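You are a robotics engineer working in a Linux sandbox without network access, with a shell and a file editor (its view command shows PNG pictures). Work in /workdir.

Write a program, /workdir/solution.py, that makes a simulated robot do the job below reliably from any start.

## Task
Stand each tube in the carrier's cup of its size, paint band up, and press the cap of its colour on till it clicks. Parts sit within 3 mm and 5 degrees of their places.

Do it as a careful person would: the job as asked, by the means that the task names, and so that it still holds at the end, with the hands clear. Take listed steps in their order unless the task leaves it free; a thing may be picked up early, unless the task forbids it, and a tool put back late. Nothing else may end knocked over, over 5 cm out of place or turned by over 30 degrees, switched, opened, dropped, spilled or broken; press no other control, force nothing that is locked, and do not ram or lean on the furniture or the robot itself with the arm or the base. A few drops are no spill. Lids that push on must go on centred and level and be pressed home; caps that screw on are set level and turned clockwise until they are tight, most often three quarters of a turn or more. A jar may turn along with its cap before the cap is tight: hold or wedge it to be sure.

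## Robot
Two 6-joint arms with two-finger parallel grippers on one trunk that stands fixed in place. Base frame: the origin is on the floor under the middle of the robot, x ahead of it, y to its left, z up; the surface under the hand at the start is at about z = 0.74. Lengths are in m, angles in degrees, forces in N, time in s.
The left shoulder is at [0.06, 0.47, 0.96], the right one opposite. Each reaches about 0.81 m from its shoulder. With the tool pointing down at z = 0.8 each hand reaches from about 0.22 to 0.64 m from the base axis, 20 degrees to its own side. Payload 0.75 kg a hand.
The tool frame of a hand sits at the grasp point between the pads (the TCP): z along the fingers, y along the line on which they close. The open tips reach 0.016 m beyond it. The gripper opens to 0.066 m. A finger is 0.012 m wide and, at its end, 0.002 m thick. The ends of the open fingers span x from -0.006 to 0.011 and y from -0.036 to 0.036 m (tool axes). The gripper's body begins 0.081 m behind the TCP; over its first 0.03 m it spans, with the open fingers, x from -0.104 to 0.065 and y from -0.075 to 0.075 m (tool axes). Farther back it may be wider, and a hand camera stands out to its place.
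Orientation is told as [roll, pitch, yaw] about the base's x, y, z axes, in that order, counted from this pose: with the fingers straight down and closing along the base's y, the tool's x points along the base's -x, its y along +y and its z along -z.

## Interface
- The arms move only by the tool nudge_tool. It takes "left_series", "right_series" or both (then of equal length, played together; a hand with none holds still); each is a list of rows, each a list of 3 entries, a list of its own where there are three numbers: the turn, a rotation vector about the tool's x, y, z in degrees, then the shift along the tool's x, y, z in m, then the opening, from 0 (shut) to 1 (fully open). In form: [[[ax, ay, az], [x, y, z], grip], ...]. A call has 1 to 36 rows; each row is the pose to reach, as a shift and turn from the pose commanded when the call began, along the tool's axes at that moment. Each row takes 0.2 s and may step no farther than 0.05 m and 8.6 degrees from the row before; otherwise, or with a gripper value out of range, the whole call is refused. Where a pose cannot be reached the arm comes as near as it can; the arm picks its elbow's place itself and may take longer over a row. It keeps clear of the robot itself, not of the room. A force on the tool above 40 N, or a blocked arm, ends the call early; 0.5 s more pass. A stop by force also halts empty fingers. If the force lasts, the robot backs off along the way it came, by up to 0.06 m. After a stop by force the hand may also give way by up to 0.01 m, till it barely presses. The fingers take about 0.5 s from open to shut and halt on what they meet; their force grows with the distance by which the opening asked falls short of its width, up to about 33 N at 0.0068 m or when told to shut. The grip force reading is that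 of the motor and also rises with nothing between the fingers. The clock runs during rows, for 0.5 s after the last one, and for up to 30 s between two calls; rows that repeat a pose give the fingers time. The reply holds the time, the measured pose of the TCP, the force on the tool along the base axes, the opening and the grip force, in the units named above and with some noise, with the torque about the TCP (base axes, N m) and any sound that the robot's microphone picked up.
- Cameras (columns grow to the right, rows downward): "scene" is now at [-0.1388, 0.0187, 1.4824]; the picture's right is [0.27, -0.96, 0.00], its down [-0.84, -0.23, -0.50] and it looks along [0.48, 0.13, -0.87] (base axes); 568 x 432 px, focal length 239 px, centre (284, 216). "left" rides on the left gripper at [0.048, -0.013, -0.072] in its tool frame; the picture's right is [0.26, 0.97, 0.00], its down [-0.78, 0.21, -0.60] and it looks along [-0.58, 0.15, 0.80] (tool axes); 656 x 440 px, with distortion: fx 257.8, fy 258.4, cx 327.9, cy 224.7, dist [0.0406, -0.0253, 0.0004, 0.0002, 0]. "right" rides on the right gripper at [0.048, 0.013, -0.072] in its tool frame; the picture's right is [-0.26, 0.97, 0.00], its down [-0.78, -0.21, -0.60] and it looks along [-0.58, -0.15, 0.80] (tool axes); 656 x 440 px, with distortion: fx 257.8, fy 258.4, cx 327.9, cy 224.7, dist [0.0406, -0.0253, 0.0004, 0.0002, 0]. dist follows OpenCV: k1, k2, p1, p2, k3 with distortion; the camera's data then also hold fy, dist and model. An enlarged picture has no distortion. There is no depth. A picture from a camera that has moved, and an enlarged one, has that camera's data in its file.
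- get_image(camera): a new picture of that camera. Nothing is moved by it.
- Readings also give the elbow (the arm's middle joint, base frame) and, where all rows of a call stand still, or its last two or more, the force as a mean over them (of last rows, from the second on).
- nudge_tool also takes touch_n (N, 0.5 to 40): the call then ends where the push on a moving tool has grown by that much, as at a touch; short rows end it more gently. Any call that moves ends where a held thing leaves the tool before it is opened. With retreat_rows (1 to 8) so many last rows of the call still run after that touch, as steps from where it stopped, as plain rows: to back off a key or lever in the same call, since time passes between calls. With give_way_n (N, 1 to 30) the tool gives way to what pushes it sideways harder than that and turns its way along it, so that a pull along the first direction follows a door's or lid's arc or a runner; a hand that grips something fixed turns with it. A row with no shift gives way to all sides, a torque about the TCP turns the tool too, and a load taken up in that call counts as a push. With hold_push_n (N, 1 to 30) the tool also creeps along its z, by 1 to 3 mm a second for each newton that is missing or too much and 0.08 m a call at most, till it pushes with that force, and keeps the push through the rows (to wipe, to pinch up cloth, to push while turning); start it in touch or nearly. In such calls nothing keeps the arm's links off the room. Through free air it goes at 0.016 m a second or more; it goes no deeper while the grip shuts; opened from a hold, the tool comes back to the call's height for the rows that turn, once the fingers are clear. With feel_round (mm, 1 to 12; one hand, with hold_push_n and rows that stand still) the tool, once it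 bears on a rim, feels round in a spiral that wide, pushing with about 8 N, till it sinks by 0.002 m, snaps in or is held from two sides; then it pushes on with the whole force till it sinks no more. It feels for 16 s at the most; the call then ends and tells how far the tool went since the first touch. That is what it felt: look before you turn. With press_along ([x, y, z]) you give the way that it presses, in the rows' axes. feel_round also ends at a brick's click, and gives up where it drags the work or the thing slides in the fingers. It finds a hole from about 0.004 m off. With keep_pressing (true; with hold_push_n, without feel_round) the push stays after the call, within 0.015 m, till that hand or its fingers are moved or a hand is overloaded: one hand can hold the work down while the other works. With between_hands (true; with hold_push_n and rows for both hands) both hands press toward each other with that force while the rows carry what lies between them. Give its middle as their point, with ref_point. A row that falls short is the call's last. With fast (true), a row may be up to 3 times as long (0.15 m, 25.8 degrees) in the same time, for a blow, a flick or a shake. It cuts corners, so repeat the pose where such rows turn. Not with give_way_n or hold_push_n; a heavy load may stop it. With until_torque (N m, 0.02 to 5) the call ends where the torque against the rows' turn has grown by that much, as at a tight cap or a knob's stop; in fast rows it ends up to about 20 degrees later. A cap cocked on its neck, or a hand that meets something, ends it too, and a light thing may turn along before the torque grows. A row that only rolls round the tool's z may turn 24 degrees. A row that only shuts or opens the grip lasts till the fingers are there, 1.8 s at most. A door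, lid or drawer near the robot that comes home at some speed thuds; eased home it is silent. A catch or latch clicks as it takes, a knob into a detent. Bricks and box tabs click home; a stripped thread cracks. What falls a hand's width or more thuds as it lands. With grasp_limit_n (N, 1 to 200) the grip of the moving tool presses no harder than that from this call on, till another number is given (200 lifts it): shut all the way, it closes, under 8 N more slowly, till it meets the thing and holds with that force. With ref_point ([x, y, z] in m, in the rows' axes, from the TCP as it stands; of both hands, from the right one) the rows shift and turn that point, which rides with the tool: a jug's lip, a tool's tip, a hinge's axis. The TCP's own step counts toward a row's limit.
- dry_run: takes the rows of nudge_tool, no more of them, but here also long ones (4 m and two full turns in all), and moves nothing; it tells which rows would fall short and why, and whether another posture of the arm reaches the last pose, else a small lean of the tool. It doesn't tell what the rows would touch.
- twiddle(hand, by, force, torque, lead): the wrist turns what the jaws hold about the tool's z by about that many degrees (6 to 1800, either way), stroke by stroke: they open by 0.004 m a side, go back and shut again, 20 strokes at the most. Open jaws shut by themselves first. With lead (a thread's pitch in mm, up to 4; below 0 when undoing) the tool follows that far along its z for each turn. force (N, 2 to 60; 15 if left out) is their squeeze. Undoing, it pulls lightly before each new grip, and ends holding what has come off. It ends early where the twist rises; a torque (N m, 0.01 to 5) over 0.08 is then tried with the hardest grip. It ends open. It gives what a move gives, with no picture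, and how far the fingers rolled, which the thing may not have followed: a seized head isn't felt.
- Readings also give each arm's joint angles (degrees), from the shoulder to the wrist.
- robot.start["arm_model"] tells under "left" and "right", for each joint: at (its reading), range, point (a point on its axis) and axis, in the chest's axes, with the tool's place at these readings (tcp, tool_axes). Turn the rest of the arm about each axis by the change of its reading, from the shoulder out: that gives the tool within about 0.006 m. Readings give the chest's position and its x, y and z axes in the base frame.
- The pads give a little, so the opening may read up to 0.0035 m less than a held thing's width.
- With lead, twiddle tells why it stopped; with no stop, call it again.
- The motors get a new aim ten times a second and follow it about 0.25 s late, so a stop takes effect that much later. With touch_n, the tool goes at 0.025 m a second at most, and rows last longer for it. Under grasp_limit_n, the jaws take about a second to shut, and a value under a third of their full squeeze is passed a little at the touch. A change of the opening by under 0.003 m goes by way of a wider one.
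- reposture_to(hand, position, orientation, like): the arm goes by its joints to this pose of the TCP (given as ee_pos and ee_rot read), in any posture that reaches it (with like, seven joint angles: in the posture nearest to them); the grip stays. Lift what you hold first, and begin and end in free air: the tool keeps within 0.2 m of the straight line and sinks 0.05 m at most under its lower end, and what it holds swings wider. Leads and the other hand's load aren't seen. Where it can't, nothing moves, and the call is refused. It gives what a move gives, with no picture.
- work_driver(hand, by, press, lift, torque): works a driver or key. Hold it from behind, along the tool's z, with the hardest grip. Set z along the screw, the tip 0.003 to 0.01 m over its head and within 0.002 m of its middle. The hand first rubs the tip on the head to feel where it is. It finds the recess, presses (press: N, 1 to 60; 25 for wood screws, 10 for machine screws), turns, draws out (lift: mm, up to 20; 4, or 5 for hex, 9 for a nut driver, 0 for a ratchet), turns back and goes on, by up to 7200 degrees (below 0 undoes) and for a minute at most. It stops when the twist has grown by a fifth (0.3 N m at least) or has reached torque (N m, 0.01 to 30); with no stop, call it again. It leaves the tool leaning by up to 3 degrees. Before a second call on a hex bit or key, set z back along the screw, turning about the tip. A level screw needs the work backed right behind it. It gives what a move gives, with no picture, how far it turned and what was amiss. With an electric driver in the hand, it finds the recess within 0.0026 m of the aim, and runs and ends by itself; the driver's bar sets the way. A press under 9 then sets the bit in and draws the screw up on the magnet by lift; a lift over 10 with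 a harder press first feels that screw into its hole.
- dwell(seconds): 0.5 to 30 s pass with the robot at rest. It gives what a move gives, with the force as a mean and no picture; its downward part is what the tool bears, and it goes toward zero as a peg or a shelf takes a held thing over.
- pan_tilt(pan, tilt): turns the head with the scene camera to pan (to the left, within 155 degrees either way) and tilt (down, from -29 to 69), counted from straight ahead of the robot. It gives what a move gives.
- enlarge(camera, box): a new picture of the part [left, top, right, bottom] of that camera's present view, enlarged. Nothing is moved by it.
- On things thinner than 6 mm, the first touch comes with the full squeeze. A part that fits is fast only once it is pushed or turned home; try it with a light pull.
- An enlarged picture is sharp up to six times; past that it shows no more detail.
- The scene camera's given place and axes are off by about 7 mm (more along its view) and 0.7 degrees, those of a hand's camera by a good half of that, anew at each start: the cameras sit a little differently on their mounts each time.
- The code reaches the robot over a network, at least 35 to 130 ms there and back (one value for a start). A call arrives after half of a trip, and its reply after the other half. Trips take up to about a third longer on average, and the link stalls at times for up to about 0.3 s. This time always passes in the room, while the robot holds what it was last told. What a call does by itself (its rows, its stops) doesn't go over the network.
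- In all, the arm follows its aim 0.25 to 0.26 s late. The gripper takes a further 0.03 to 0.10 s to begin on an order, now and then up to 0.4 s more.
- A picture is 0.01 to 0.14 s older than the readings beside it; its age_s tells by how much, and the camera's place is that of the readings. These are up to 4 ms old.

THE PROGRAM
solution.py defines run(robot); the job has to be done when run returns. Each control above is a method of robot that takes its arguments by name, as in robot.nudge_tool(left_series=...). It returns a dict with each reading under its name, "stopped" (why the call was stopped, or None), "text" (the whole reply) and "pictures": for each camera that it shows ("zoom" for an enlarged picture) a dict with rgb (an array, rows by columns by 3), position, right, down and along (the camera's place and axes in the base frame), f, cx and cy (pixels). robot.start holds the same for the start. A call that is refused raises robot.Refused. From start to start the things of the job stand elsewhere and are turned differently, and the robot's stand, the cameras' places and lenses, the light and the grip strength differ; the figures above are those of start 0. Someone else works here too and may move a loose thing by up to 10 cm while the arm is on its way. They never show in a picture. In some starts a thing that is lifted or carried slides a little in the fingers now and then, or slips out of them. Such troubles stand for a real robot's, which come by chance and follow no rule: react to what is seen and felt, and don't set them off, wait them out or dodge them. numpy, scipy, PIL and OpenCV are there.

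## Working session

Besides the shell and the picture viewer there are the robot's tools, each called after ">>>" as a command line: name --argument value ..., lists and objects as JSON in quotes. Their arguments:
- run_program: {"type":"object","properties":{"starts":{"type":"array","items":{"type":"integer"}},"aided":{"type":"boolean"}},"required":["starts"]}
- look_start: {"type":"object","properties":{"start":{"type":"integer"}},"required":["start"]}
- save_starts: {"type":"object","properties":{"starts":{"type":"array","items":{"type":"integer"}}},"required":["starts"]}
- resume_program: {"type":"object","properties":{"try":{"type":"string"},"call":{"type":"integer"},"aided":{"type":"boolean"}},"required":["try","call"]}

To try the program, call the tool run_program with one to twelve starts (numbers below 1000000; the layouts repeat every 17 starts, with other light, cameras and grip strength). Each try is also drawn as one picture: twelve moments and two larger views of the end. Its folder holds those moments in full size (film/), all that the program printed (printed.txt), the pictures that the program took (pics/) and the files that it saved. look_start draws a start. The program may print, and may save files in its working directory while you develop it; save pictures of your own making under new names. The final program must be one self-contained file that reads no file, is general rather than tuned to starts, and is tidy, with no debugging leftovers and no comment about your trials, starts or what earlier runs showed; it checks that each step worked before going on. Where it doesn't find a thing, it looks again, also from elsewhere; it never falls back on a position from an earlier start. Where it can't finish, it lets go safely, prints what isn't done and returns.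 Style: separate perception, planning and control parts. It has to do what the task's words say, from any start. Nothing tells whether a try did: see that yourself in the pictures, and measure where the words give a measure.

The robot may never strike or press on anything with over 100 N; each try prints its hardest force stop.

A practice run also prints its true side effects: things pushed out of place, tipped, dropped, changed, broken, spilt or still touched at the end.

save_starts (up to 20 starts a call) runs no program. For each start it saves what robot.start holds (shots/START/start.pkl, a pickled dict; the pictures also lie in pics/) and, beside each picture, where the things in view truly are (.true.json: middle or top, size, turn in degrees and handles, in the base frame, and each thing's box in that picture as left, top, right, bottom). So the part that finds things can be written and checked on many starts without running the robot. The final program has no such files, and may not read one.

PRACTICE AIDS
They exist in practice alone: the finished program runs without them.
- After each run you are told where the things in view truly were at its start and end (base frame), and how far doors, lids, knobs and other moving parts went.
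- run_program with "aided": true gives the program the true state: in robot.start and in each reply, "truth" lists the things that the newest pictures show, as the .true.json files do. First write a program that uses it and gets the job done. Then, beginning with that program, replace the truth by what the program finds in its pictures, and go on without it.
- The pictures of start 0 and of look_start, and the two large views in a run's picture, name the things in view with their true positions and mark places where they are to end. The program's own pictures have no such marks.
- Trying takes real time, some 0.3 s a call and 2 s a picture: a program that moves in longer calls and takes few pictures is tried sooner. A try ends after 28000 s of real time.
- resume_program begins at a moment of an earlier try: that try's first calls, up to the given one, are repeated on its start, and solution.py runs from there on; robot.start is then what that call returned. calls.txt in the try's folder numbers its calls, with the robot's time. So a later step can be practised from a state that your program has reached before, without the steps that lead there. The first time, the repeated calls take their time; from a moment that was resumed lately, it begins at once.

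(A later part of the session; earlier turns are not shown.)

```bash
cd /workdir/dev; cat src/e_plan.py
```

```text
# --------------------------------------------------------------------------
# Planning
# --------------------------------------------------------------------------

Stance = namedtuple("Stance", "cost side grip q")
NO_STANCE = Stance(np.inf, None, None, None)


def cheapest(options):
    return min(options, key=lambda option: option.cost, default=NO_STANCE)


def possible(stance, deed):
    if stance.cost == np.inf:
        raise Setback("there is no way to " + deed)
    return stance


def dearer(stance, extra):
    return stance._replace(cost=stance.cost + extra)


def grip_pose(slant, height, depth):
    """A part's pose in the tool frame.

    The fingers are slanted from its axis, meet it so high above its middle,
    and hold it so far beyond the tool's centre point.
    """
    axes = tool_axes(0, slant).T
    return pose_of((PAD_X, 0, depth) - height * axes[:, 2], axes)


def grip_height(grip):
    return inverse(grip)[2, 3]


def usual_grips(part, pose=pose_of(UP), height=0.01):
    """The grips worth trying for a part that lies at a pose, with their costs."""
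    if isinstance(part, Tube):
        depth = max(0.002, TABLE + 0.02 - pose[2, 3])
        return [(abs(slant - 72) / 15, grip_pose(slant * DEG, height, depth))
                for slant in (58, 65, 72, 80, 90)]
    lean = lean_of(pose) / DEG
    slants = ((0, 15, 30, 40, 48, 55) if lean < 45 else
              (45, 55, 70, 90) if lean < 135 else (138, 144, 150))
    return [(abs(slant - 30) / 30, grip_pose(slant * DEG, 0.002 * np.sign(90 - slant), 0.009))
            for slant in slants]


def odd_grips(part, pose):
    """Grips that only serve to fetch a part from an awkward place."""
    if isinstance(part, Tube):
        depth, heights = max(0.002, TABLE + 0.02 - pose[2, 3]), (-0.04, -0.02, 0, 0.02, 0.04)
    else:
        depth, heights = 0.009, (0,)
    return [(100 * abs(height) + abs(slant - 90) / 30, grip_pose(way * slant * DEG, height, depth))
            for slant in (35, 45, 60, 75, 90, 105, 120, 135, 145)
            for way in (1, -1) for height in heights]


def opening_for(part):
    return min(2 * part.radius + 0.02, FULL_OPENING)


class Planner:
    """Chooses grips, postures and paths; postures are true joint angles."""

    LIFT = 0.06
    LEAST_GAP = 0.004
    TRAVEL_GAP = 0.03
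    ROOM = np.array([[0.0, -0.75, TABLE], [0.83, 0.75, 1.4]])

    def __init__(self, belief, carrier):
        self.belief, self.chains, self.carrier = belief, belief.chains, carrier
        self.unlucky = {side: np.zeros((0, 6)) for side in SIDES}

    # Single postures

    def obstacles(self, layout, without=()):
        kept = {part: pose for part, pose in layout.items()
                if part not in without and self.belief.parent.get(part) not in SIDES}
        return solids(kept, self.belief.fixtures + [DECK])

    def margin(self, side, q):
        return self.chains[side].margin(q - self.belief.errors[side][0])

    def strain(self, side, q):
        """How awkward a posture is: near a stop, straight, or like one that failed."""
        margin, wrist, elbow = self.margin(side, q) / DEG, abs(q[4]) / DEG, q[2] / DEG
        if margin < 2 or wrist < 10 or elbow < 22:
            return np.inf
        return (max(0, 12 - margin) ** 2 / 50 + max(0, 28 - wrist) ** 2 / 120
                + max(0, 70 - elbow) ** 2 / 700 + 0.25 * abs(q[3]) + 0.05 * abs(q[5])
                + np.sum(np.exp(-(length(self.unlucky[side] - q) / (25 * DEG)) ** 2)))

    def avoid(self, side):
        self.unlucky[side] = np.vstack([self.unlucky[side], self.belief.true_joints(side)])

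    def follow(self, side, q, tool):
        """The posture for a tool pose near a given one, if there is such."""
        near = [posture + np.round((q - posture) / (2 * np.pi)) * 2 * np.pi
                for posture in self.chains[side].postures(tool)]
        best = min(near, key=lambda posture: length(posture - q), default=None)
        if best is None or self.margin(side, best) < 0 or np.max(np.abs(best - q)) > 45 * DEG:
            return None
        return best

    def gap(self, side, q, opening, obstacles):
        fingers, body = self.chains[side].balls(q, opening)
        above_table = min(np.min(body[:, 2] - body[:, 3]),
                          np.min(fingers[:, 2] - fingers[:, 3]) + 0.02) - TABLE
        return min(obstacles.gap(np.vstack([fingers, body])), above_table)

    def stance(self, side, part, grip, pose, obstacles, way_out=UP):
        """The best posture that has the part at a pose and can draw back."""
        tool, options = pose @ inverse(grip), []
        drawn_back = shifted(tool, self.LIFT * way_out)
        eye = carry(tool, self.belief.local["camera", side][:3, 3]) + 0.01 * way_out
        for q in self.chains[side].postures(tool):
            roll = abs(q[3] - self.belief.joints[side][3])
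            cost = self.strain(side, q) + 0.12 * roll * self.dangles(side)
            back = self.follow(side, q, drawn_back) if cost < np.inf else None
            if back is None:
                continue
            gap = min(self.gap(side, posture, opening_for(part), obstacles)
                      for posture in (q, (q + back) / 2, back))
            if gap > self.LEAST_GAP:
                cost += 0.3 * min(self.strain(side, back), 5) + 4 * max(0, 1 - gap / 0.025) ** 2
                cost += 6 * obstacles.hide(eye, box_around(pose[:3, 3], 0.008), 0).mean()
                options.append(Stance(cost, side, grip, q))
        return cheapest(options)

    def best_stance(self, side, part, grip, pose, obstacles):
        """The best stance among the ways round the part's axis."""
        if abs(pose[2, 2]) > 0.7:
            spins = [(0, angle) for angle in np.arange(0, 360, 10) * DEG]
        else:
            down = np.arctan2(-pose[2, 1], -pose[2, 0]) - np.arctan2(grip[2, 1], grip[2, 0])
            spins = [((roll / 12) ** 2, down + roll * DEG) for roll in range(-30, 31, 10)]
        return cheapest(dearer(self.stance(side, part, grip, spun(pose, angle), obstacles), extra)
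                        for extra, angle in spins)

    # Moving a part

    def placing(self, side, part, grip, layout):
        obstacles = self.obstacles(layout, (part, part.mate) if isinstance(part, Cap) else (part,))
        return self.best_stance(side, part, grip, part.home(layout), obstacles)

    def pushing(self, cap, layout):
        """A stance with the shut fingertips just over a cap that sits on its tube."""
        options = []
        for side, slant in itertools.product(SIDES, np.array([0, 15, 30, 45, 60]) * DEG):
            grip = grip_pose(slant, cap.half + 0.003 + 0.0085 * np.sin(slant), 0.016)
            options.append(dearer(self.placing(side, cap, grip, layout), 3 * slant))
        return cheapest(options)

    def order(self, caps, failures):
        """The order in which finished tubes are least in the way of the rest.

        A part that keeps failing is left for later, where that shuts nothing in.
        """
        layout, row = self.belief.layout(), list(self.carrier.cups)

        def neighbours(cap, others):
            return frozenset(other for other in others
                             if abs(row.index(other.colour) - row.index(cap.colour)) == 1)

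        def effort(part, later):
            return min([100] + [extra + self.placing(side, part, grip, later).cost
                                for side in SIDES for extra, grip in usual_grips(part)])

        @functools.lru_cache(None)
        def cost_of(cap, done):
            later = dict(layout)
            for finished in done | {cap}:
                for part in (finished.mate, finished):
                    later[part] = part.home(later)
            return effort(cap.mate, later) + effort(cap, later)

        return min(itertools.permutations(caps), key=lambda order: sum(
            cost_of(cap, neighbours(cap, order[:i]))
            - 5 * i * ((failures[cap] + failures[cap.mate]) // 3) for i, cap in enumerate(order)))

    def meeting(self, tube, giver, giving_grip, taking_grip):
        """Stances for the giving and the taking hand, with the tube upright, if any."""
        obstacles, options = self.obstacles(self.belief.layout()), []
        for x, turn, spread in itertools.product((0.36, 0.44), (-20, 0, 20), (50, 65, 80)):
            stances = []
            for side, grip in ((giver, giving_grip), (OTHER[giver], taking_grip)):
                heading = rotation(0, 0, (turn - self.chains[side].sign * spread) * DEG)
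                fingers = inverse(grip)[:3, 2]
                pose = spun(pose_of((x, 0, 1.0), heading), -np.arctan2(fingers[1], fingers[0]))
                way_out = -pose[:3, :3] @ fingers
                stances.append(self.stance(side, tube, grip, pose, obstacles, way_out))
            options.append((sum(stance.cost for stance in stances) + (80 - spread) / 30, stances))
        for cost, stances in sorted(options, key=lambda option: option[0]):
            if cost < np.inf and self.LEAST_GAP < ball_gap(*(
                    np.vstack(self.chains[stance.side].balls(stance.q, opening_for(tube)))
                    for stance in stances)):
                return stances
        return None

    # Looking and travelling

    def viewpoint(self, side, target, bearing, rise, distance, roll):
        """The postures that show a target in the free part of the hand's picture."""
        sight = tool_axes(bearing, np.pi / 2 - rise)[:, 2]
        axes = rotation(*sight * roll) @ tool_axes(bearing, np.pi / 2 - rise - 16 * DEG)
        eye = target - distance * sight
        tool = pose_of(eye - axes @ self.chains[side].camera[:3, 3], axes)
        return eye, [q for q in self.chains[side].postures(tool) if self.strain(side, q) < np.inf]

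    def bearing(self, side, target):
        return np.arctan2(*(target - self.chains[side].shoulder)[1::-1])

    def calibration_postures(self, side, target):
        """A few very different postures from which the hand sees the target."""
        obstacles, postures = self.obstacles(self.belief.layout()), []
        for turn, rise, roll in ((0, 70, 0), (0, 65, 70), (35, 35, 0), (-35, 35, 0), (0, 65, -70)):
            for distance in (0.27, 0.31, 0.36, 0.42):
                _, options = self.viewpoint(side, target, self.bearing(side, target) + turn * DEG,
                                            rise * DEG, distance, roll * DEG)
                options = [q for q in options if self.gap(side, q, FULL_OPENING, obstacles) > 0.055]
                if options:
                    postures.append(min(options, key=lambda q: self.strain(side, q)))
                    break
        return postures

    def overlooking(self, side, target):
        """A posture from which the hand looks steeply down on the target, if any."""
        obstacles = self.obstacles(self.belief.layout())
        for rise, distance, turn in itertools.product(
                (70, 55, 42, 95), (0.32, 0.38, 0.45), (0, 30, -30)):
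            eye, options = self.viewpoint(side, target, self.bearing(side, target) + turn * DEG,
                                          rise * DEG, distance, 0)
            if Cylinders(DECK).hide(eye, target[None], 0)[0]:
                continue
            for q in sorted(options, key=lambda q: self.strain(side, q)):
                high = self.chains[side].pose(q)[2, 3] > TABLE + 0.19
                if high and self.gap(side, q, FULL_OPENING, obstacles) > 0.055:
                    return q
        return None

    def waiting(self, part, stance):
        """A posture above a stance, with the part clear of any tube that stands."""
        tool, home = self.chains[stance.side].pose(stance.q), part.home(self.belief.layout())
        tops = [pose[2, 3] + other.half for other, pose in self.belief.layout().items()
                if self.belief.parent[other] in self.belief.parts]
        least = part.depth + 0.035
        highest = max([top + 0.015 - (home[2, 3] - part.half) for top in tops] + [least])
        posture = stance.q
        for rise in np.linspace(0, highest, 7):
            above = self.follow(stance.side, posture, shifted(tool, rise * UP))
            if above is None or np.max(np.abs(above - posture)) > 25 * DEG:
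                if rise <= least:
                    raise Setback("there is no way to wait above the " + part.mate.name)
                break
            posture = above
        return posture

    def watching(self, side, points, worker):
        """A posture that shows the points from across the working hand's way."""
        other, target = OTHER[side], points.mean(axis=0)
        obstacles = self.obstacles(self.belief.layout())
        standing = self.obstacles(self.belief.layout(), (self.carrier,))
        at_work = np.vstack(self.chains[other].balls(worker, FULL_OPENING))
        swept = np.vstack([at_work, at_work + (0, 0, 0.04, 0), self.belief.arm_balls(other)])
        across = self.chains[other].pose(worker)[:3, 1]
        options = []
        for turn, rise, distance, roll in itertools.product(
                np.arange(-90, 91, 15), (25, 38, 50), (0.24, 0.3, 0.38, 0.46), (0, -50, 50)):
            bearing = self.bearing(side, target) + turn * DEG
            eye, postures = self.viewpoint(side, target, bearing, rise * DEG, distance, roll * DEG)
            if postures:
                blocked = balls_hide(at_work, eye, points) | standing.hide(eye, points, 0.004)
                cost = (10 * blocked.mean() + 6 * distance + abs(rise - 35) / 30
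                        + 2 * (1 - abs(across[:2] @ (np.cos(bearing), np.sin(bearing)))))
                options += [Stance(cost + 0.5 * self.strain(side, q), side, None, q)
                            for q in postures]
        for option in sorted(options, key=lambda option: option.cost):
            balls = np.vstack(self.chains[side].balls(option.q, FULL_OPENING))
            room = min(self.gap(side, option.q, FULL_OPENING, obstacles), ball_gap(balls, swept))
            if room > 0.04:
                return option.q
        return None

    def dangles(self, side):
        """Whether the hand's load hangs so far below the grip that it must stay upright."""
        held = self.belief.held_by(side)
        return held is not None and grip_height(self.belief.local[held]) > 0.025

    def parked(self, side):
        chain = self.chains[side]
        place = chain.shoulder + (0.24, 0.08 * chain.sign, 0.06)
        posture = chain.postures(pose_of(place, tool_axes(self.bearing(side, place), 0)))[0]
        if self.dangles(side):
            axis = self.belief.local[self.belief.held_by(side)][:3, 2]
            posture[4] -= np.clip(np.arctan2(-axis[0], -axis[2]), 0, np.pi / 2)
        return posture

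    def travel_gap(self, side):
        """A function that tells how much room a posture leaves the arm and its load."""
        belief, chain = self.belief, self.chains[side]
        obstacles, other = self.obstacles(belief.layout()), belief.arm_balls(OTHER[side])
        held, foreign = belief.held_by(side), belief.held_by(OTHER[side])
        load = carry_balls(belief.local[held], held.balls()) if held else np.zeros((0, 4))
        if foreign:
            other = np.vstack([other, carry_balls(belief.pose(foreign), foreign.balls())])

        def gap(q):
            tool = chain.pose(q)
            balls = np.vstack(chain.balls(q, belief.openings[side]) + (carry_balls(tool, load),))
            walls = min(np.min(tool[:3, 3] - self.ROOM[0]), np.min(self.ROOM[1] - tool[:3, 3]))
            return min(obstacles.gap(balls), ball_gap(balls, other), walls,
                       np.min(balls[:, 2] - balls[:, 3]) - TABLE)

        return gap

    def route(self, side, goal):
        """Postures to pass through, in straight lines of the joints, to the goal."""
        chain, start, gap = self.chains[side], self.belief.true_joints(side), self.travel_gap(side)
        ends = [(chain.pose(q)[:3, 3], gap(q) - 0.003) for q in (start, goal)]

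        def needed(q):
            place = chain.pose(q)[:3, 3]
            return min([self.TRAVEL_GAP] + [room + 0.1 * length(place - end) for end, room in ends])

        def clear(path):
            for a, b in zip(path, path[1:]):
                count = int(np.max(np.abs(b - a)) / (3 * DEG)) + 2
                if any(gap(q) < needed(q) for q in np.linspace(a, b, count)):
                    return False
            return True

        def raised(q, rise):
            above = self.follow(side, q, shifted(chain.pose(q), rise * UP)) if rise else None
            return [] if above is None else [above]

        def paths():
            rises = sorted(itertools.product((0, 0.05, 0.1, 0.15), repeat=2), key=sum)
            legs = [([start] + raised(start, first), raised(goal, last) + [goal])
                    for first, last in rises]
            for head, tail in legs:
                yield head + tail
            random = np.random.default_rng(0)
            for head, tail in 20 * legs:
                detour = random.normal((0, -0.35, 0, 0, 0, 0), (0.25, 0.2, 0.25, 0.4, 0.4, 0.4))
                detour = np.clip((start + goal) / 2 + detour, chain.low + 0.1, chain.high - 0.1)
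                yield head + [detour] + tail

        for path in filter(clear, paths()):
            return path[1:]
        raise Setback("there is no free way for the %s arm" % side)


def remembered(method):
    """Lets a method work out its result only once for the same arguments."""
    @functools.wraps(method)
    def recall(self, *arguments):
        key = (method,) + tuple(np.asarray(argument).tobytes() for argument in arguments)
        if key not in self.results:
            self.results[key] = method(self, *arguments)
        return self.results[key]

    return recall


class Itinerary:
    """Chooses how a part gets home: straight, through the other hand or by way of the table.

    The cost of a stance includes that of the steps which have to follow it.
    """

    EASY, DETOUR = 8, 5
    GRIPS_APART = 0.04

    def __init__(self, planner, part):
        self.planner, self.part, self.layout = planner, part, planner.belief.layout()
        self.obstacles, self.results = planner.obstacles(self.layout, (part,)), {}

    @remembered
    def stance(self, side, grip, pose):
        return self.planner.best_stance(side, self.part, grip, pose, self.obstacles)

    @remembered
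    def placing(self, side, grip):
        return self.planner.placing(side, self.part, grip, self.layout)

    @remembered
    def taking_over(self, giver, grip):
        """The other hand's stance at a tube's home, with a grip beside the giver's.

        A tube that is held near its foot would swing over when raised upright.
        """
        tube, held_at = self.part, grip_height(grip)
        if not isinstance(tube, Tube) or held_at < -0.025:
            return NO_STANCE
        stances = [dearer(self.placing(OTHER[giver], other), extra + self.DETOUR)
                   for height in (held_at + self.GRIPS_APART, held_at - self.GRIPS_APART)
                   if -0.01 < height < tube.half - 0.012
                   for extra, other in usual_grips(tube, height=height)]
        for stance in sorted(stances, key=lambda stance: stance.cost):
            if stance.cost < np.inf and self.planner.meeting(tube, giver, grip, stance.grip):
                return stance
        return NO_STANCE

    @remembered
    def rests(self, upright):
        """Poses in which the part can rest on the table, the roomy and central ones first."""
        part = self.part
        height = (part.half if upright else
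                  max(part.radius, 0.017) if isinstance(part, Tube) else part.radius)
        spots = itertools.product(np.arange(0.28, 0.65, 0.06), np.arange(-0.36, 0.37, 0.06),
                                  [TABLE + height])
        poses = ([pose_of(spot) for spot in spots] if upright else
                 [lying(spot, turn) for spot in spots for turn in np.arange(0, 360, 45) * DEG])
        rooms = [self.obstacles.gap(carry_balls(pose, part.balls())) for pose in poses]
        ranks = np.argsort([0.3 * length(pose[:2, 3] - (0.42, 0)) - min(room, 0.1)
                            for pose, room in zip(poses, rooms)])
        return [poses[i] for i in ranks if rooms[i] > 0.04][:30 if upright else 200]

    def setting_down(self, side, grip):
        """The best of the first few stances that put the part where it can be gripped anew.

        A cap is stood on its rim if the hand then clears the table.
        """
        upright = isinstance(self.part, Cap) and -grip[2, 2] > np.cos(62 * DEG)
        stances = ((self.stance(side, grip, rest), rest) for rest in self.rests(upright))
        options = (dearer(stance, self.usual_picking(rest).cost)
                   for stance, rest in stances if stance.cost < self.EASY)
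        options = (option for option in options if option.cost < np.inf)
        return dearer(cheapest(itertools.islice(options, 6 if upright else 24)), self.DETOUR)

    def putting_away(self, side, grip):
        """A stance that puts the part down anyhow, if need be on one of its ends."""
        def tipped(rest, angle):
            end = pose_of(np.sign(angle) * self.part.half * UP)
            return rest @ end @ pose_of(axes=rotation(0, angle, 0)) @ inverse(end)

        return cheapest(dearer(self.stance(side, grip, tipped(rest, angle * DEG)), abs(angle) / 2)
                        for rest in self.rests(False) for angle in range(-60, 61, 20))

    def passing_on(self, side, grip):
        taking = self.taking_over(side, grip)
        return taking if taking.cost < np.inf else self.setting_down(side, grip)

    def picking(self, pose, grips, onward, least=0):
        """The best stance for picking the part, given what each grip costs later on."""
        best = NO_STANCE
        stances = [dearer(self.stance(side, grip, pose), extra)
                   for side in SIDES for extra, grip in grips]
        for stance in sorted(stances, key=lambda stance: stance.cost):
            if stance.cost + least < best.cost:
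                best = cheapest([best, dearer(stance, onward(stance.side, stance.grip).cost)])
        return best

    def picking_or(self, pose, detour):
        """Pick the part to place it at once or, where that is hard, to make a detour."""
        best = self.picking(pose, usual_grips(self.part, pose), self.placing)
        if best.cost <= self.EASY:
            return best
        low_grips = usual_grips(self.part, pose, height=-0.006)
        return cheapest([best, self.picking(pose, low_grips, detour, self.DETOUR)])

    @remembered
    def usual_picking(self, pose):
        return self.picking_or(pose, self.taking_over)

    def first_step(self):
        """The stance in which to pick the part where it lies."""
        pose = self.layout[self.part]
        best = self.picking_or(pose, self.passing_on)
        if best.cost == np.inf:
            best = self.picking(pose, odd_grips(self.part, pose), self.next_step)
        return best

    def next_step(self, side, grip):
        """The stance to which a held part goes next."""
        direct = self.placing(side, grip)
        if direct.cost <= self.EASY:
            return direct
        return cheapest([direct, self.passing_on(side, grip)])
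```

```bash
cd /workdir/dev; cat src/f_control.py src/g_skills.py
```

```text
# --------------------------------------------------------------------------
# Control
# --------------------------------------------------------------------------

class Rig:
    """The link to the robot; it passes readings on to the arms and counts clicks."""

    def __init__(self, robot, belief):
        self.robot, self.at_rest, self.clicks = robot, True, 0
        self.arms = {side: Arm(self, belief, side) for side in SIDES}
        self.read(robot.start)

    def read(self, reply):
        for arm in self.arms.values():
            arm.read(reply)

    def call(self, name, **arguments):
        try:
            reply = getattr(self.robot, name)(**arguments)
        except self.robot.Refused as refusal:
            raise Setback("%s was refused: %s" % (name, refusal)) from refusal
        self.clicks += any(word in str(reply.get("heard")) for word in ("snap", "click"))
        return reply

    def move(self, name, **arguments):
        reply = self.call(name, **arguments)
        self.at_rest = False
        self.read(reply)
        return reply

    def come_to_rest(self):
        if not self.at_rest:
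            self.move("dwell", seconds=0.8)
            self.at_rest = True

    def picture(self, camera, box=None):
        if box is None:
            return self.call("get_image", camera=camera)["pictures"][camera]
        return self.call("enlarge", camera=camera, box=box)["pictures"]["zoom"]


class Arm:
    """Drives one arm.  A joint sags under gravity and sticks within a band
    of its aim, so the aim is set that far ahead; what is left over is learnt
    from step to step, for each way that the joint turns.
    """

    SAG = np.array([0, 0.166, 0.16, 0.48, 0.48, 0]) * DEG
    STICK = np.array([0.28, 0.10, 0.22, 0.12, 0.12, 0.2]) * DEG
    STICK_PER_TORQUE = np.array([0, 0.083, 0.035, 0, 0, 0]) * DEG
    NEGLIGIBLE = np.array([0.06, 0.08, 0.1, 0.2, 0.15, 0.3]) * DEG
    RUN_UP = np.array([0.8, 1.0, 1.2, 1.2, 1.2, 1.2]) * DEG
    LONGEST_STRIDE = 24 * DEG

    def __init__(self, rig, belief, side):
        self.rig, self.belief, self.side = rig, belief, side
        self.chain = belief.chains[side]
        self.q, self.aim, self.width = None, None, FULL_OPENING
        self.trims, self.opening, self.stopped = np.zeros((2, 6)), 1.0, False

    def read(self, reply):
        """The joint angles, refined by the finer reading of the tool's pose."""
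        q = np.delete(reply[self.side + "_joint angles"], 2) * DEG
        tool = self.chain.pose(q)
        weights = np.array([10, 10, 10, 1, 1, 1.0])
        rows = weights[:, None] * (adjoint(inverse(tool)) @ self.chain.jacobian(q))
        miss = weights * to_twist(inverse(tool) @ read_pose(reply, self.side))
        self.q = q + np.linalg.solve(rows.T @ rows + np.eye(6), rows.T @ miss)
        self.width = reply[self.side + "_gripper_width"]
        self.belief.take_reading(self.side, self.q, self.width)

    def send(self, aim):
        """Aim the joints; close to the other hand, only the tool can be aimed."""
        aim = np.clip(aim, self.chain.low + 0.2 * DEG, self.chain.high - 0.2 * DEG)
        tool = self.chain.pose(aim)
        angles = Rotation.from_matrix(tool[:3, :3] @ FINGERS_DOWN).as_euler("xyz", degrees=True)
        try:
            reply = self.rig.move("reposture_to", hand=self.side, position=tool[:3, 3].tolist(),
                                  orientation=angles.tolist(),
                                  like=np.insert(aim / DEG, 2, 0.0).tolist())
        except Setback:
            start = self.resting_aim() if self.aim is None else self.aim
            count = min(int(np.max(np.abs(aim - start)) / (1.5 * DEG)) + 2, 36)
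            back = inverse(self.chain.pose(start))
            reply = self.nudge([to_twist(back @ self.chain.pose(q))
                                for q in np.linspace(start, aim, count + 1)[1:]])
        self.aim = aim
        self.check(reply)

    def nudge(self, twists, **options):
        series = [[(twist[3:] / DEG).tolist(), twist[:3].tolist(), self.opening]
                  for twist in twists]
        return self.rig.move("nudge_tool", **{self.side + "_series": series}, **options)

    def check(self, reply):
        self.stopped = bool(reply["stopped"])
        if self.stopped:
            self.aim = None
            raise Setback("the %s arm was stopped: %s" % (self.side, reply["stopped"]))

    def play(self, q):
        """The middle and the half width of the band in which the joints stick."""
        torques = self.belief.torques(self.side, q)
        return -self.SAG * torques, self.STICK + self.STICK_PER_TORQUE * np.abs(torques)

    def step(self, posture, settle=False):
        """One move toward a true posture; joints that are there are left in their band."""
        goal = posture - self.belief.joint_error(self.side, posture)
        change = goal - self.q
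        way = (change > 0).astype(int), np.arange(6)
        sag, band = self.play(goal)
        urge = np.minimum(np.abs(change) / self.NEGLIGIBLE, 1)
        self.send(goal + sag + urge * band * np.sign(change)
                  + urge * self.trims[way] + (1 - urge) * self.trims.mean(axis=0))
        if settle:
            self.rig.come_to_rest()
        if length(change) > 15 * DEG:
            self.trims *= 0.5
        else:
            telling = settle | (np.abs(change) > self.RUN_UP / 2)
            self.trims[way] += 0.6 * telling * (goal - self.q)
            self.trims = np.clip(self.trims, -0.8 * DEG, 0.8 * DEG)

    def run_up(self, start, posture):
        """Come to a posture with all joints well under way, so that they stick alike each time."""
        change = posture - start
        self.step(posture - np.copysign(np.maximum(np.abs(change), self.RUN_UP), change))
        self.step(posture, settle=True)

    def go_on(self, change):
        """Go on the way of the run-up, with the aim just as far ahead."""
        self.send(self.aim + change)

    def travel(self, path):
        start = self.belief.true_joints(self.side)
        for goal in path:
            count = int(np.max(np.abs(goal - start)) / self.LONGEST_STRIDE) + 1
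            for posture in np.linspace(start, goal, count + 1)[1:]:
                self.step(posture)
            start = goal

    def resting_aim(self):
        return self.q + self.play(self.q)[0]

    def relax(self):
        """Stop pushing: aim at where the arm is."""
        self.send(self.resting_aim())

    def set_fingers(self, width):
        self.opening = float(np.clip(width / FULL_OPENING, 0, 1))
        self.check(self.nudge(np.zeros((3, 6))))

    def press_down(self, force):
        down = -UP @ self.belief.pose(self.side)[:3, :3]
        self.nudge(np.zeros((8, 6)), hold_push_n=force, press_along=down.tolist())
        self.aim = None


# --------------------------------------------------------------------------
# Control: moves guided by sight
# --------------------------------------------------------------------------

class Skills:
    """Picking a part, passing it on, fitting it and letting it go."""

    SLIDE = spreads(0.5, 0.05, 0.5, 0.1, 0.8, 0.1)
    GRASP = spreads(1.5, 0.3, 1.5, 0.6, 2, 0.6)
    PLAY = spreads(0.5, 0.5, 0.3, 0.7, 0.7, 0)
    SNUG = spreads(0.2, 0.2, 0.7, 0.5, 0.5, 0)
    RUN_UP = 0.02
    HOVER_GAPS = (0.01, 0.004) + (0.003,) * 7
    ALIGNED = {Tube: 0.0009, Cap: 0.0005}
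    TRIES = 4

    def __init__(self, rig, eyes, planner):
        self.rig, self.eyes, self.planner = rig, eyes, planner
        self.arms, self.belief, self.clicked = rig.arms, eyes.belief, set()

    # Moving

    def travel(self, side, posture):
        self.arms[side].travel(self.planner.route(side, posture))
        self.allow_slide(side, 4)

    def park(self, side):
        posture = self.planner.parked(side)
        if np.max(np.abs(posture - self.belief.true_joints(side))) > 6 * DEG:
            self.travel(side, posture)

    def posture_for(self, side, tool, near):
        posture = self.planner.follow(side, near, tool)
        if posture is None:
            raise Setback("the %s arm can't reach there" % side)
        return posture

    def bring(self, side, tool):
        self.arms[side].step(self.posture_for(side, tool, self.belief.true_joints(side)))

    def shift(self, side, way):
        """Draw the hand along a straight way, as far as the arm reaches."""
        start, count = self.belief.pose(side), int(length(way) / 0.031) + 1
        for share in np.arange(1, count + 1) / count:
            posture = self.planner.follow(side, self.belief.true_joints(side),
                                          shifted(start, share * way))
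            if posture is not None:
                self.arms[side].step(posture)

    def posture_with(self, side, part, goal):
        """The nearest posture that has the held part at a pose."""
        tool = turned_like(goal, self.belief.pose(part)) @ inverse(self.belief.local[part])
        return self.posture_for(side, tool, self.belief.true_joints(side))

    def steer(self, side, part, goal):
        self.arms[side].step(self.posture_with(side, part, goal))

    def allow_slide(self, side, scale=1):
        held = self.belief.held_by(side)
        if held:
            self.belief.doubt(held, scale ** 2 * self.SLIDE)

    def overlook(self, side, target):
        """Take a hand to where it looks down on the target; false if it can't."""
        self.park(OTHER[side])
        posture = self.planner.overlooking(side, target)
        if posture is not None:
            self.travel(side, posture)
        return posture is not None

    def inspect(self, part):
        """Look at a part from close by, with the nearer hand."""
        place = self.belief.pose(part)[:3, 3]
        side = "left" if place[1] > 0 else "right"
        if self.overlook(side, place):
            self.eyes.study(side)

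    # Gripping

    def holds(self, side, part):
        return -0.005 < self.arms[side].width - 2 * part.radius < 0.002

    def check_hold(self, side, part):
        if not self.holds(side, part):
            raise Setback("the %s hand doesn't hold the %s" % (side, part.name))

    def approach(self, part, stance, way_out):
        """Come into a stance against the way out, looking as the hand nears."""
        side, hand = stance.side, self.belief.chains[stance.side].pose(stance.q)

        def tool(distance):
            pose = turned_like(self.belief.pose(part), hand @ stance.grip)
            return shifted(pose @ inverse(stance.grip), distance * way_out)

        self.travel(side, self.posture_for(side, tool(Planner.LIFT), stance.q))
        self.eyes.observe(side, [part])
        for distance in (0.038, 0.014, 0):
            if self.belief.pose(part)[:3, 2] @ (hand @ stance.grip)[:3, 2] < 0:
                raise Setback("the %s lies the other way round" % part.name)
            self.bring(side, tool(distance))
            if distance:
                self.eyes.keep_track(side, part)

    def grasp(self, part, stance, way_out):
        """Shut the fingers on a part, which then rides centred between them."""
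        side = stance.side
        self.arms[side].set_fingers(opening_for(part))
        self.approach(part, stance, way_out)
        self.arms[side].set_fingers(0)
        self.check_hold(side, part)
        hand = self.belief.pose(side)
        local = inverse(hand) @ self.belief.pose(part)
        local = righted(local, unit(local[:3, 2] * (1, 0, 1)))
        local[1, 3] = 0
        self.belief.hang(part, side, hand @ local, self.GRASP)

    def look_at_load(self, side, part):
        self.check_hold(side, part)
        self.allow_slide(side, 2)
        self.eyes.observe(side, [part])

    def pick(self, part, stance):
        self.park(OTHER[stance.side])
        try:
            self.grasp(part, stance, UP)
        except Setback:
            if part in self.eyes.missed:
                Survey(self.eyes, stance.side).search(part)
            raise
        self.shift(stance.side, Planner.LIFT * UP)
        self.look_at_load(stance.side, part)

    def hand_over(self, giver, tube, grip):
        taker = OTHER[giver]
        giving, taking = self.planner.meeting(tube, giver, self.belief.local[tube], grip)
        self.park(taker)
        self.travel(giver, giving.q)
        self.look_at_load(giver, tube)
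        self.grasp(tube, taking, -self.belief.chains[taker].pose(taking.q)[:3, 2])
        self.arms[giver].set_fingers(opening_for(tube))
        self.shift(giver, -Planner.LIFT * self.belief.pose(giver)[:3, 2])
        self.look_at_load(taker, tube)

    def set_down(self, part, stance):
        side = stance.side
        tool = self.belief.chains[side].pose(stance.q)
        rest = tool @ stance.grip
        self.park(OTHER[side])
        self.travel(side, self.posture_for(side, shifted(tool, Planner.LIFT * UP), stance.q))
        for height in (0.03, 0.008, 0.001):
            self.check_hold(side, part)
            self.eyes.look(side, [part])
            self.steer(side, part, shifted(rest, height * UP))
        self.let_go(side, part, None, rest, spreads(3, 3, 2, 0.5, 0.5, 2))

    def let_go(self, side, part, parent, pose, covariance):
        """Open, draw back and see that the part has stayed."""
        self.arms[side].set_fingers(opening_for(part))
        self.belief.hang(part, parent, pose, covariance)
        self.shift(side, Planner.LIFT * UP)
        self.eyes.observe(side, [part], ["scene"], box_around(pose[:3, 3], 0.07))

    def back_off(self, side):
        """After a setback: stop pushing, see what the hand holds and draw it clear."""
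        arm, held = self.arms[side], self.belief.held_by(side)
        if arm.stopped:
            arm.relax()
        if held:
            arm.set_fingers(0)
            if not self.holds(side, held):
                self.belief.forget(held)
            elif held in self.eyes.missed:
                Survey(self.eyes, side).search_hand(held)
        if not self.belief.held_by(side) and arm.opening == 0:
            arm.set_fingers(min(arm.width + 0.02, FULL_OPENING))
        if self.planner.travel_gap(side)(self.belief.true_joints(side)) < 0.015:
            hand = self.belief.pose(side)
            self.shift(side, Planner.LIFT * (-hand[:3, 2] if hand[2, 3] > TABLE + 0.22 else UP))

    # Fitting a tube into its cup or a cap onto its tube

    def over_mouth(self, part, gap):
        """The part's pose with its lower end so far above its mate's mouth."""
        return part.home(self.belief.layout()) @ pose_of((part.depth + gap) * UP)

    def offset(self, part):
        """How far the part's lower end is beside the mouth, and above it."""
        end = carry(inverse(self.over_mouth(part, 0)) @ self.belief.pose(part), -part.half * UP)
        return length(end[:2]), end[2] + part.half

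    def mouth(self, part):
        return carry(self.over_mouth(part, 0), -part.half * UP)

    def take_places(self, part, stance):
        """Carry the part high over its home and call the other hand to watch.

        Returns a function that looks at the part and its mate from all sides.
        """
        side, other = stance.side, OTHER[stance.side]
        self.park(other)
        self.travel(side, self.planner.waiting(part, stance))
        around = np.array([part.radius + 0.005, part.radius + 0.005, 0.02])
        post = self.planner.watching(other, box_around(self.mouth(part), around), stance.q)
        if post is not None:
            self.travel(other, post)
        helpers = ["scene"] if post is None else [other, "scene"]

        def watch(slide=1):
            self.check_hold(side, part)
            self.allow_slide(side, slide)
            focus = box_around(self.mouth(part), np.array([0.04, 0.04, 0.085]))
            self.eyes.observe(side, [part.mate, part], helpers, focus)

        return watch

    def hover(self, side, part, watch):
        """Come down, again and again, until the part hangs true just over the mouth."""
        def aligned(scale):
            beside, above = self.offset(part)
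            return beside < scale * self.ALIGNED[type(part)] and above < 0.006

        for attempt, gap in enumerate(self.HOVER_GAPS):
            self.arms[side].run_up(*(self.posture_with(side, part, self.over_mouth(part, height))
                                     for height in (gap + self.RUN_UP, gap)))
            if attempt == 0 or aligned(1 + attempt / 10):
                watch()
                if aligned(1.2 + attempt / 10):
                    return True
        return False

    def sink(self, side, part, gap):
        """Lower the part along its mate's axis, with no correction sideways."""
        axis = self.belief.pose(part.mate)[:3, 2]
        arm, start, drop = self.arms[side], self.belief.pose(side), self.offset(part)[1] - gap
        origin, count = self.belief.true_joints(side), int(abs(drop) / 0.012) + 1
        before = origin
        for share in np.arange(1, count + 1) / count:
            posture = self.posture_for(side, shifted(start, -share * drop * axis), origin)
            arm.go_on(posture - before)
            before = posture

    def enter(self, side, part, watch):
        """Lower the part into or over its mate; false if it doesn't follow."""
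        for _ in range(2):
            self.sink(side, part, -0.006)
            watch(slide=3)
            beside, above = self.offset(part)
            if beside > 0.0025 or above > 0:
                return False
            if above < -0.003:
                self.sink(side, part, 0.002 - part.depth)
                watch(slide=3)
                break
        return self.offset(part)[1] < 0.007 - part.depth

    def mate(self, part, stance):
        side, watch = stance.side, self.take_places(part, stance)
        watch()
        clicks = self.rig.clicks
        for gap in np.arange(self.offset(part)[1] - 0.025, 0.04, -0.025):
            self.steer(side, part, self.over_mouth(part, gap))
        for _ in range(self.TRIES):
            if self.hover(side, part, watch) and self.enter(side, part, watch):
                return
            if self.rig.clicks > clicks:
                return
            self.shift(side, (0.02 - self.offset(part)[1]) * UP)
            watch(slide=3)
        raise Setback("the %s won't go home" % part.name)

    def stand(self, tube, stance):
        self.mate(tube, stance)
        self.let_go(stance.side, tube, tube.mate, tube.home(self.belief.layout()), self.PLAY)

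    def press(self, side, cap, forces, clicks):
        """Press ever harder until a click has been heard since the count given."""
        for force in forces:
            if self.rig.clicks == clicks:
                self.arms[side].press_down(force)
        if self.rig.clicks > clicks:
            self.clicked.add(cap)
        self.arms[side].relax()
        self.belief.doubt(cap.mate, self.PLAY)

    def press_on(self, cap, stance):
        clicks = self.rig.clicks
        self.clicked.discard(cap)
        self.mate(cap, stance)
        self.eyes.either_way.discard(cap)
        self.press(stance.side, cap, (12, 16, 20), clicks)
        self.let_go(stance.side, cap, cap.mate, cap.home(self.belief.layout()), self.SNUG)

    def push_home(self, cap, stance):
        """Press with the shut fingertips on a cap that sits on its tube."""
        side = stance.side
        self.park(OTHER[side])
        self.arms[side].set_fingers(0)
        self.approach(cap, stance, UP)
        self.press(side, cap, (10, 18, 26, 30), self.rig.clicks)
        self.belief.hang(cap, cap.mate, cap.home(self.belief.layout()), self.SNUG)
        self.shift(side, Planner.LIFT * UP)
        if cap not in self.clicked:
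            raise Setback("the %s didn't click" % cap.name)
```

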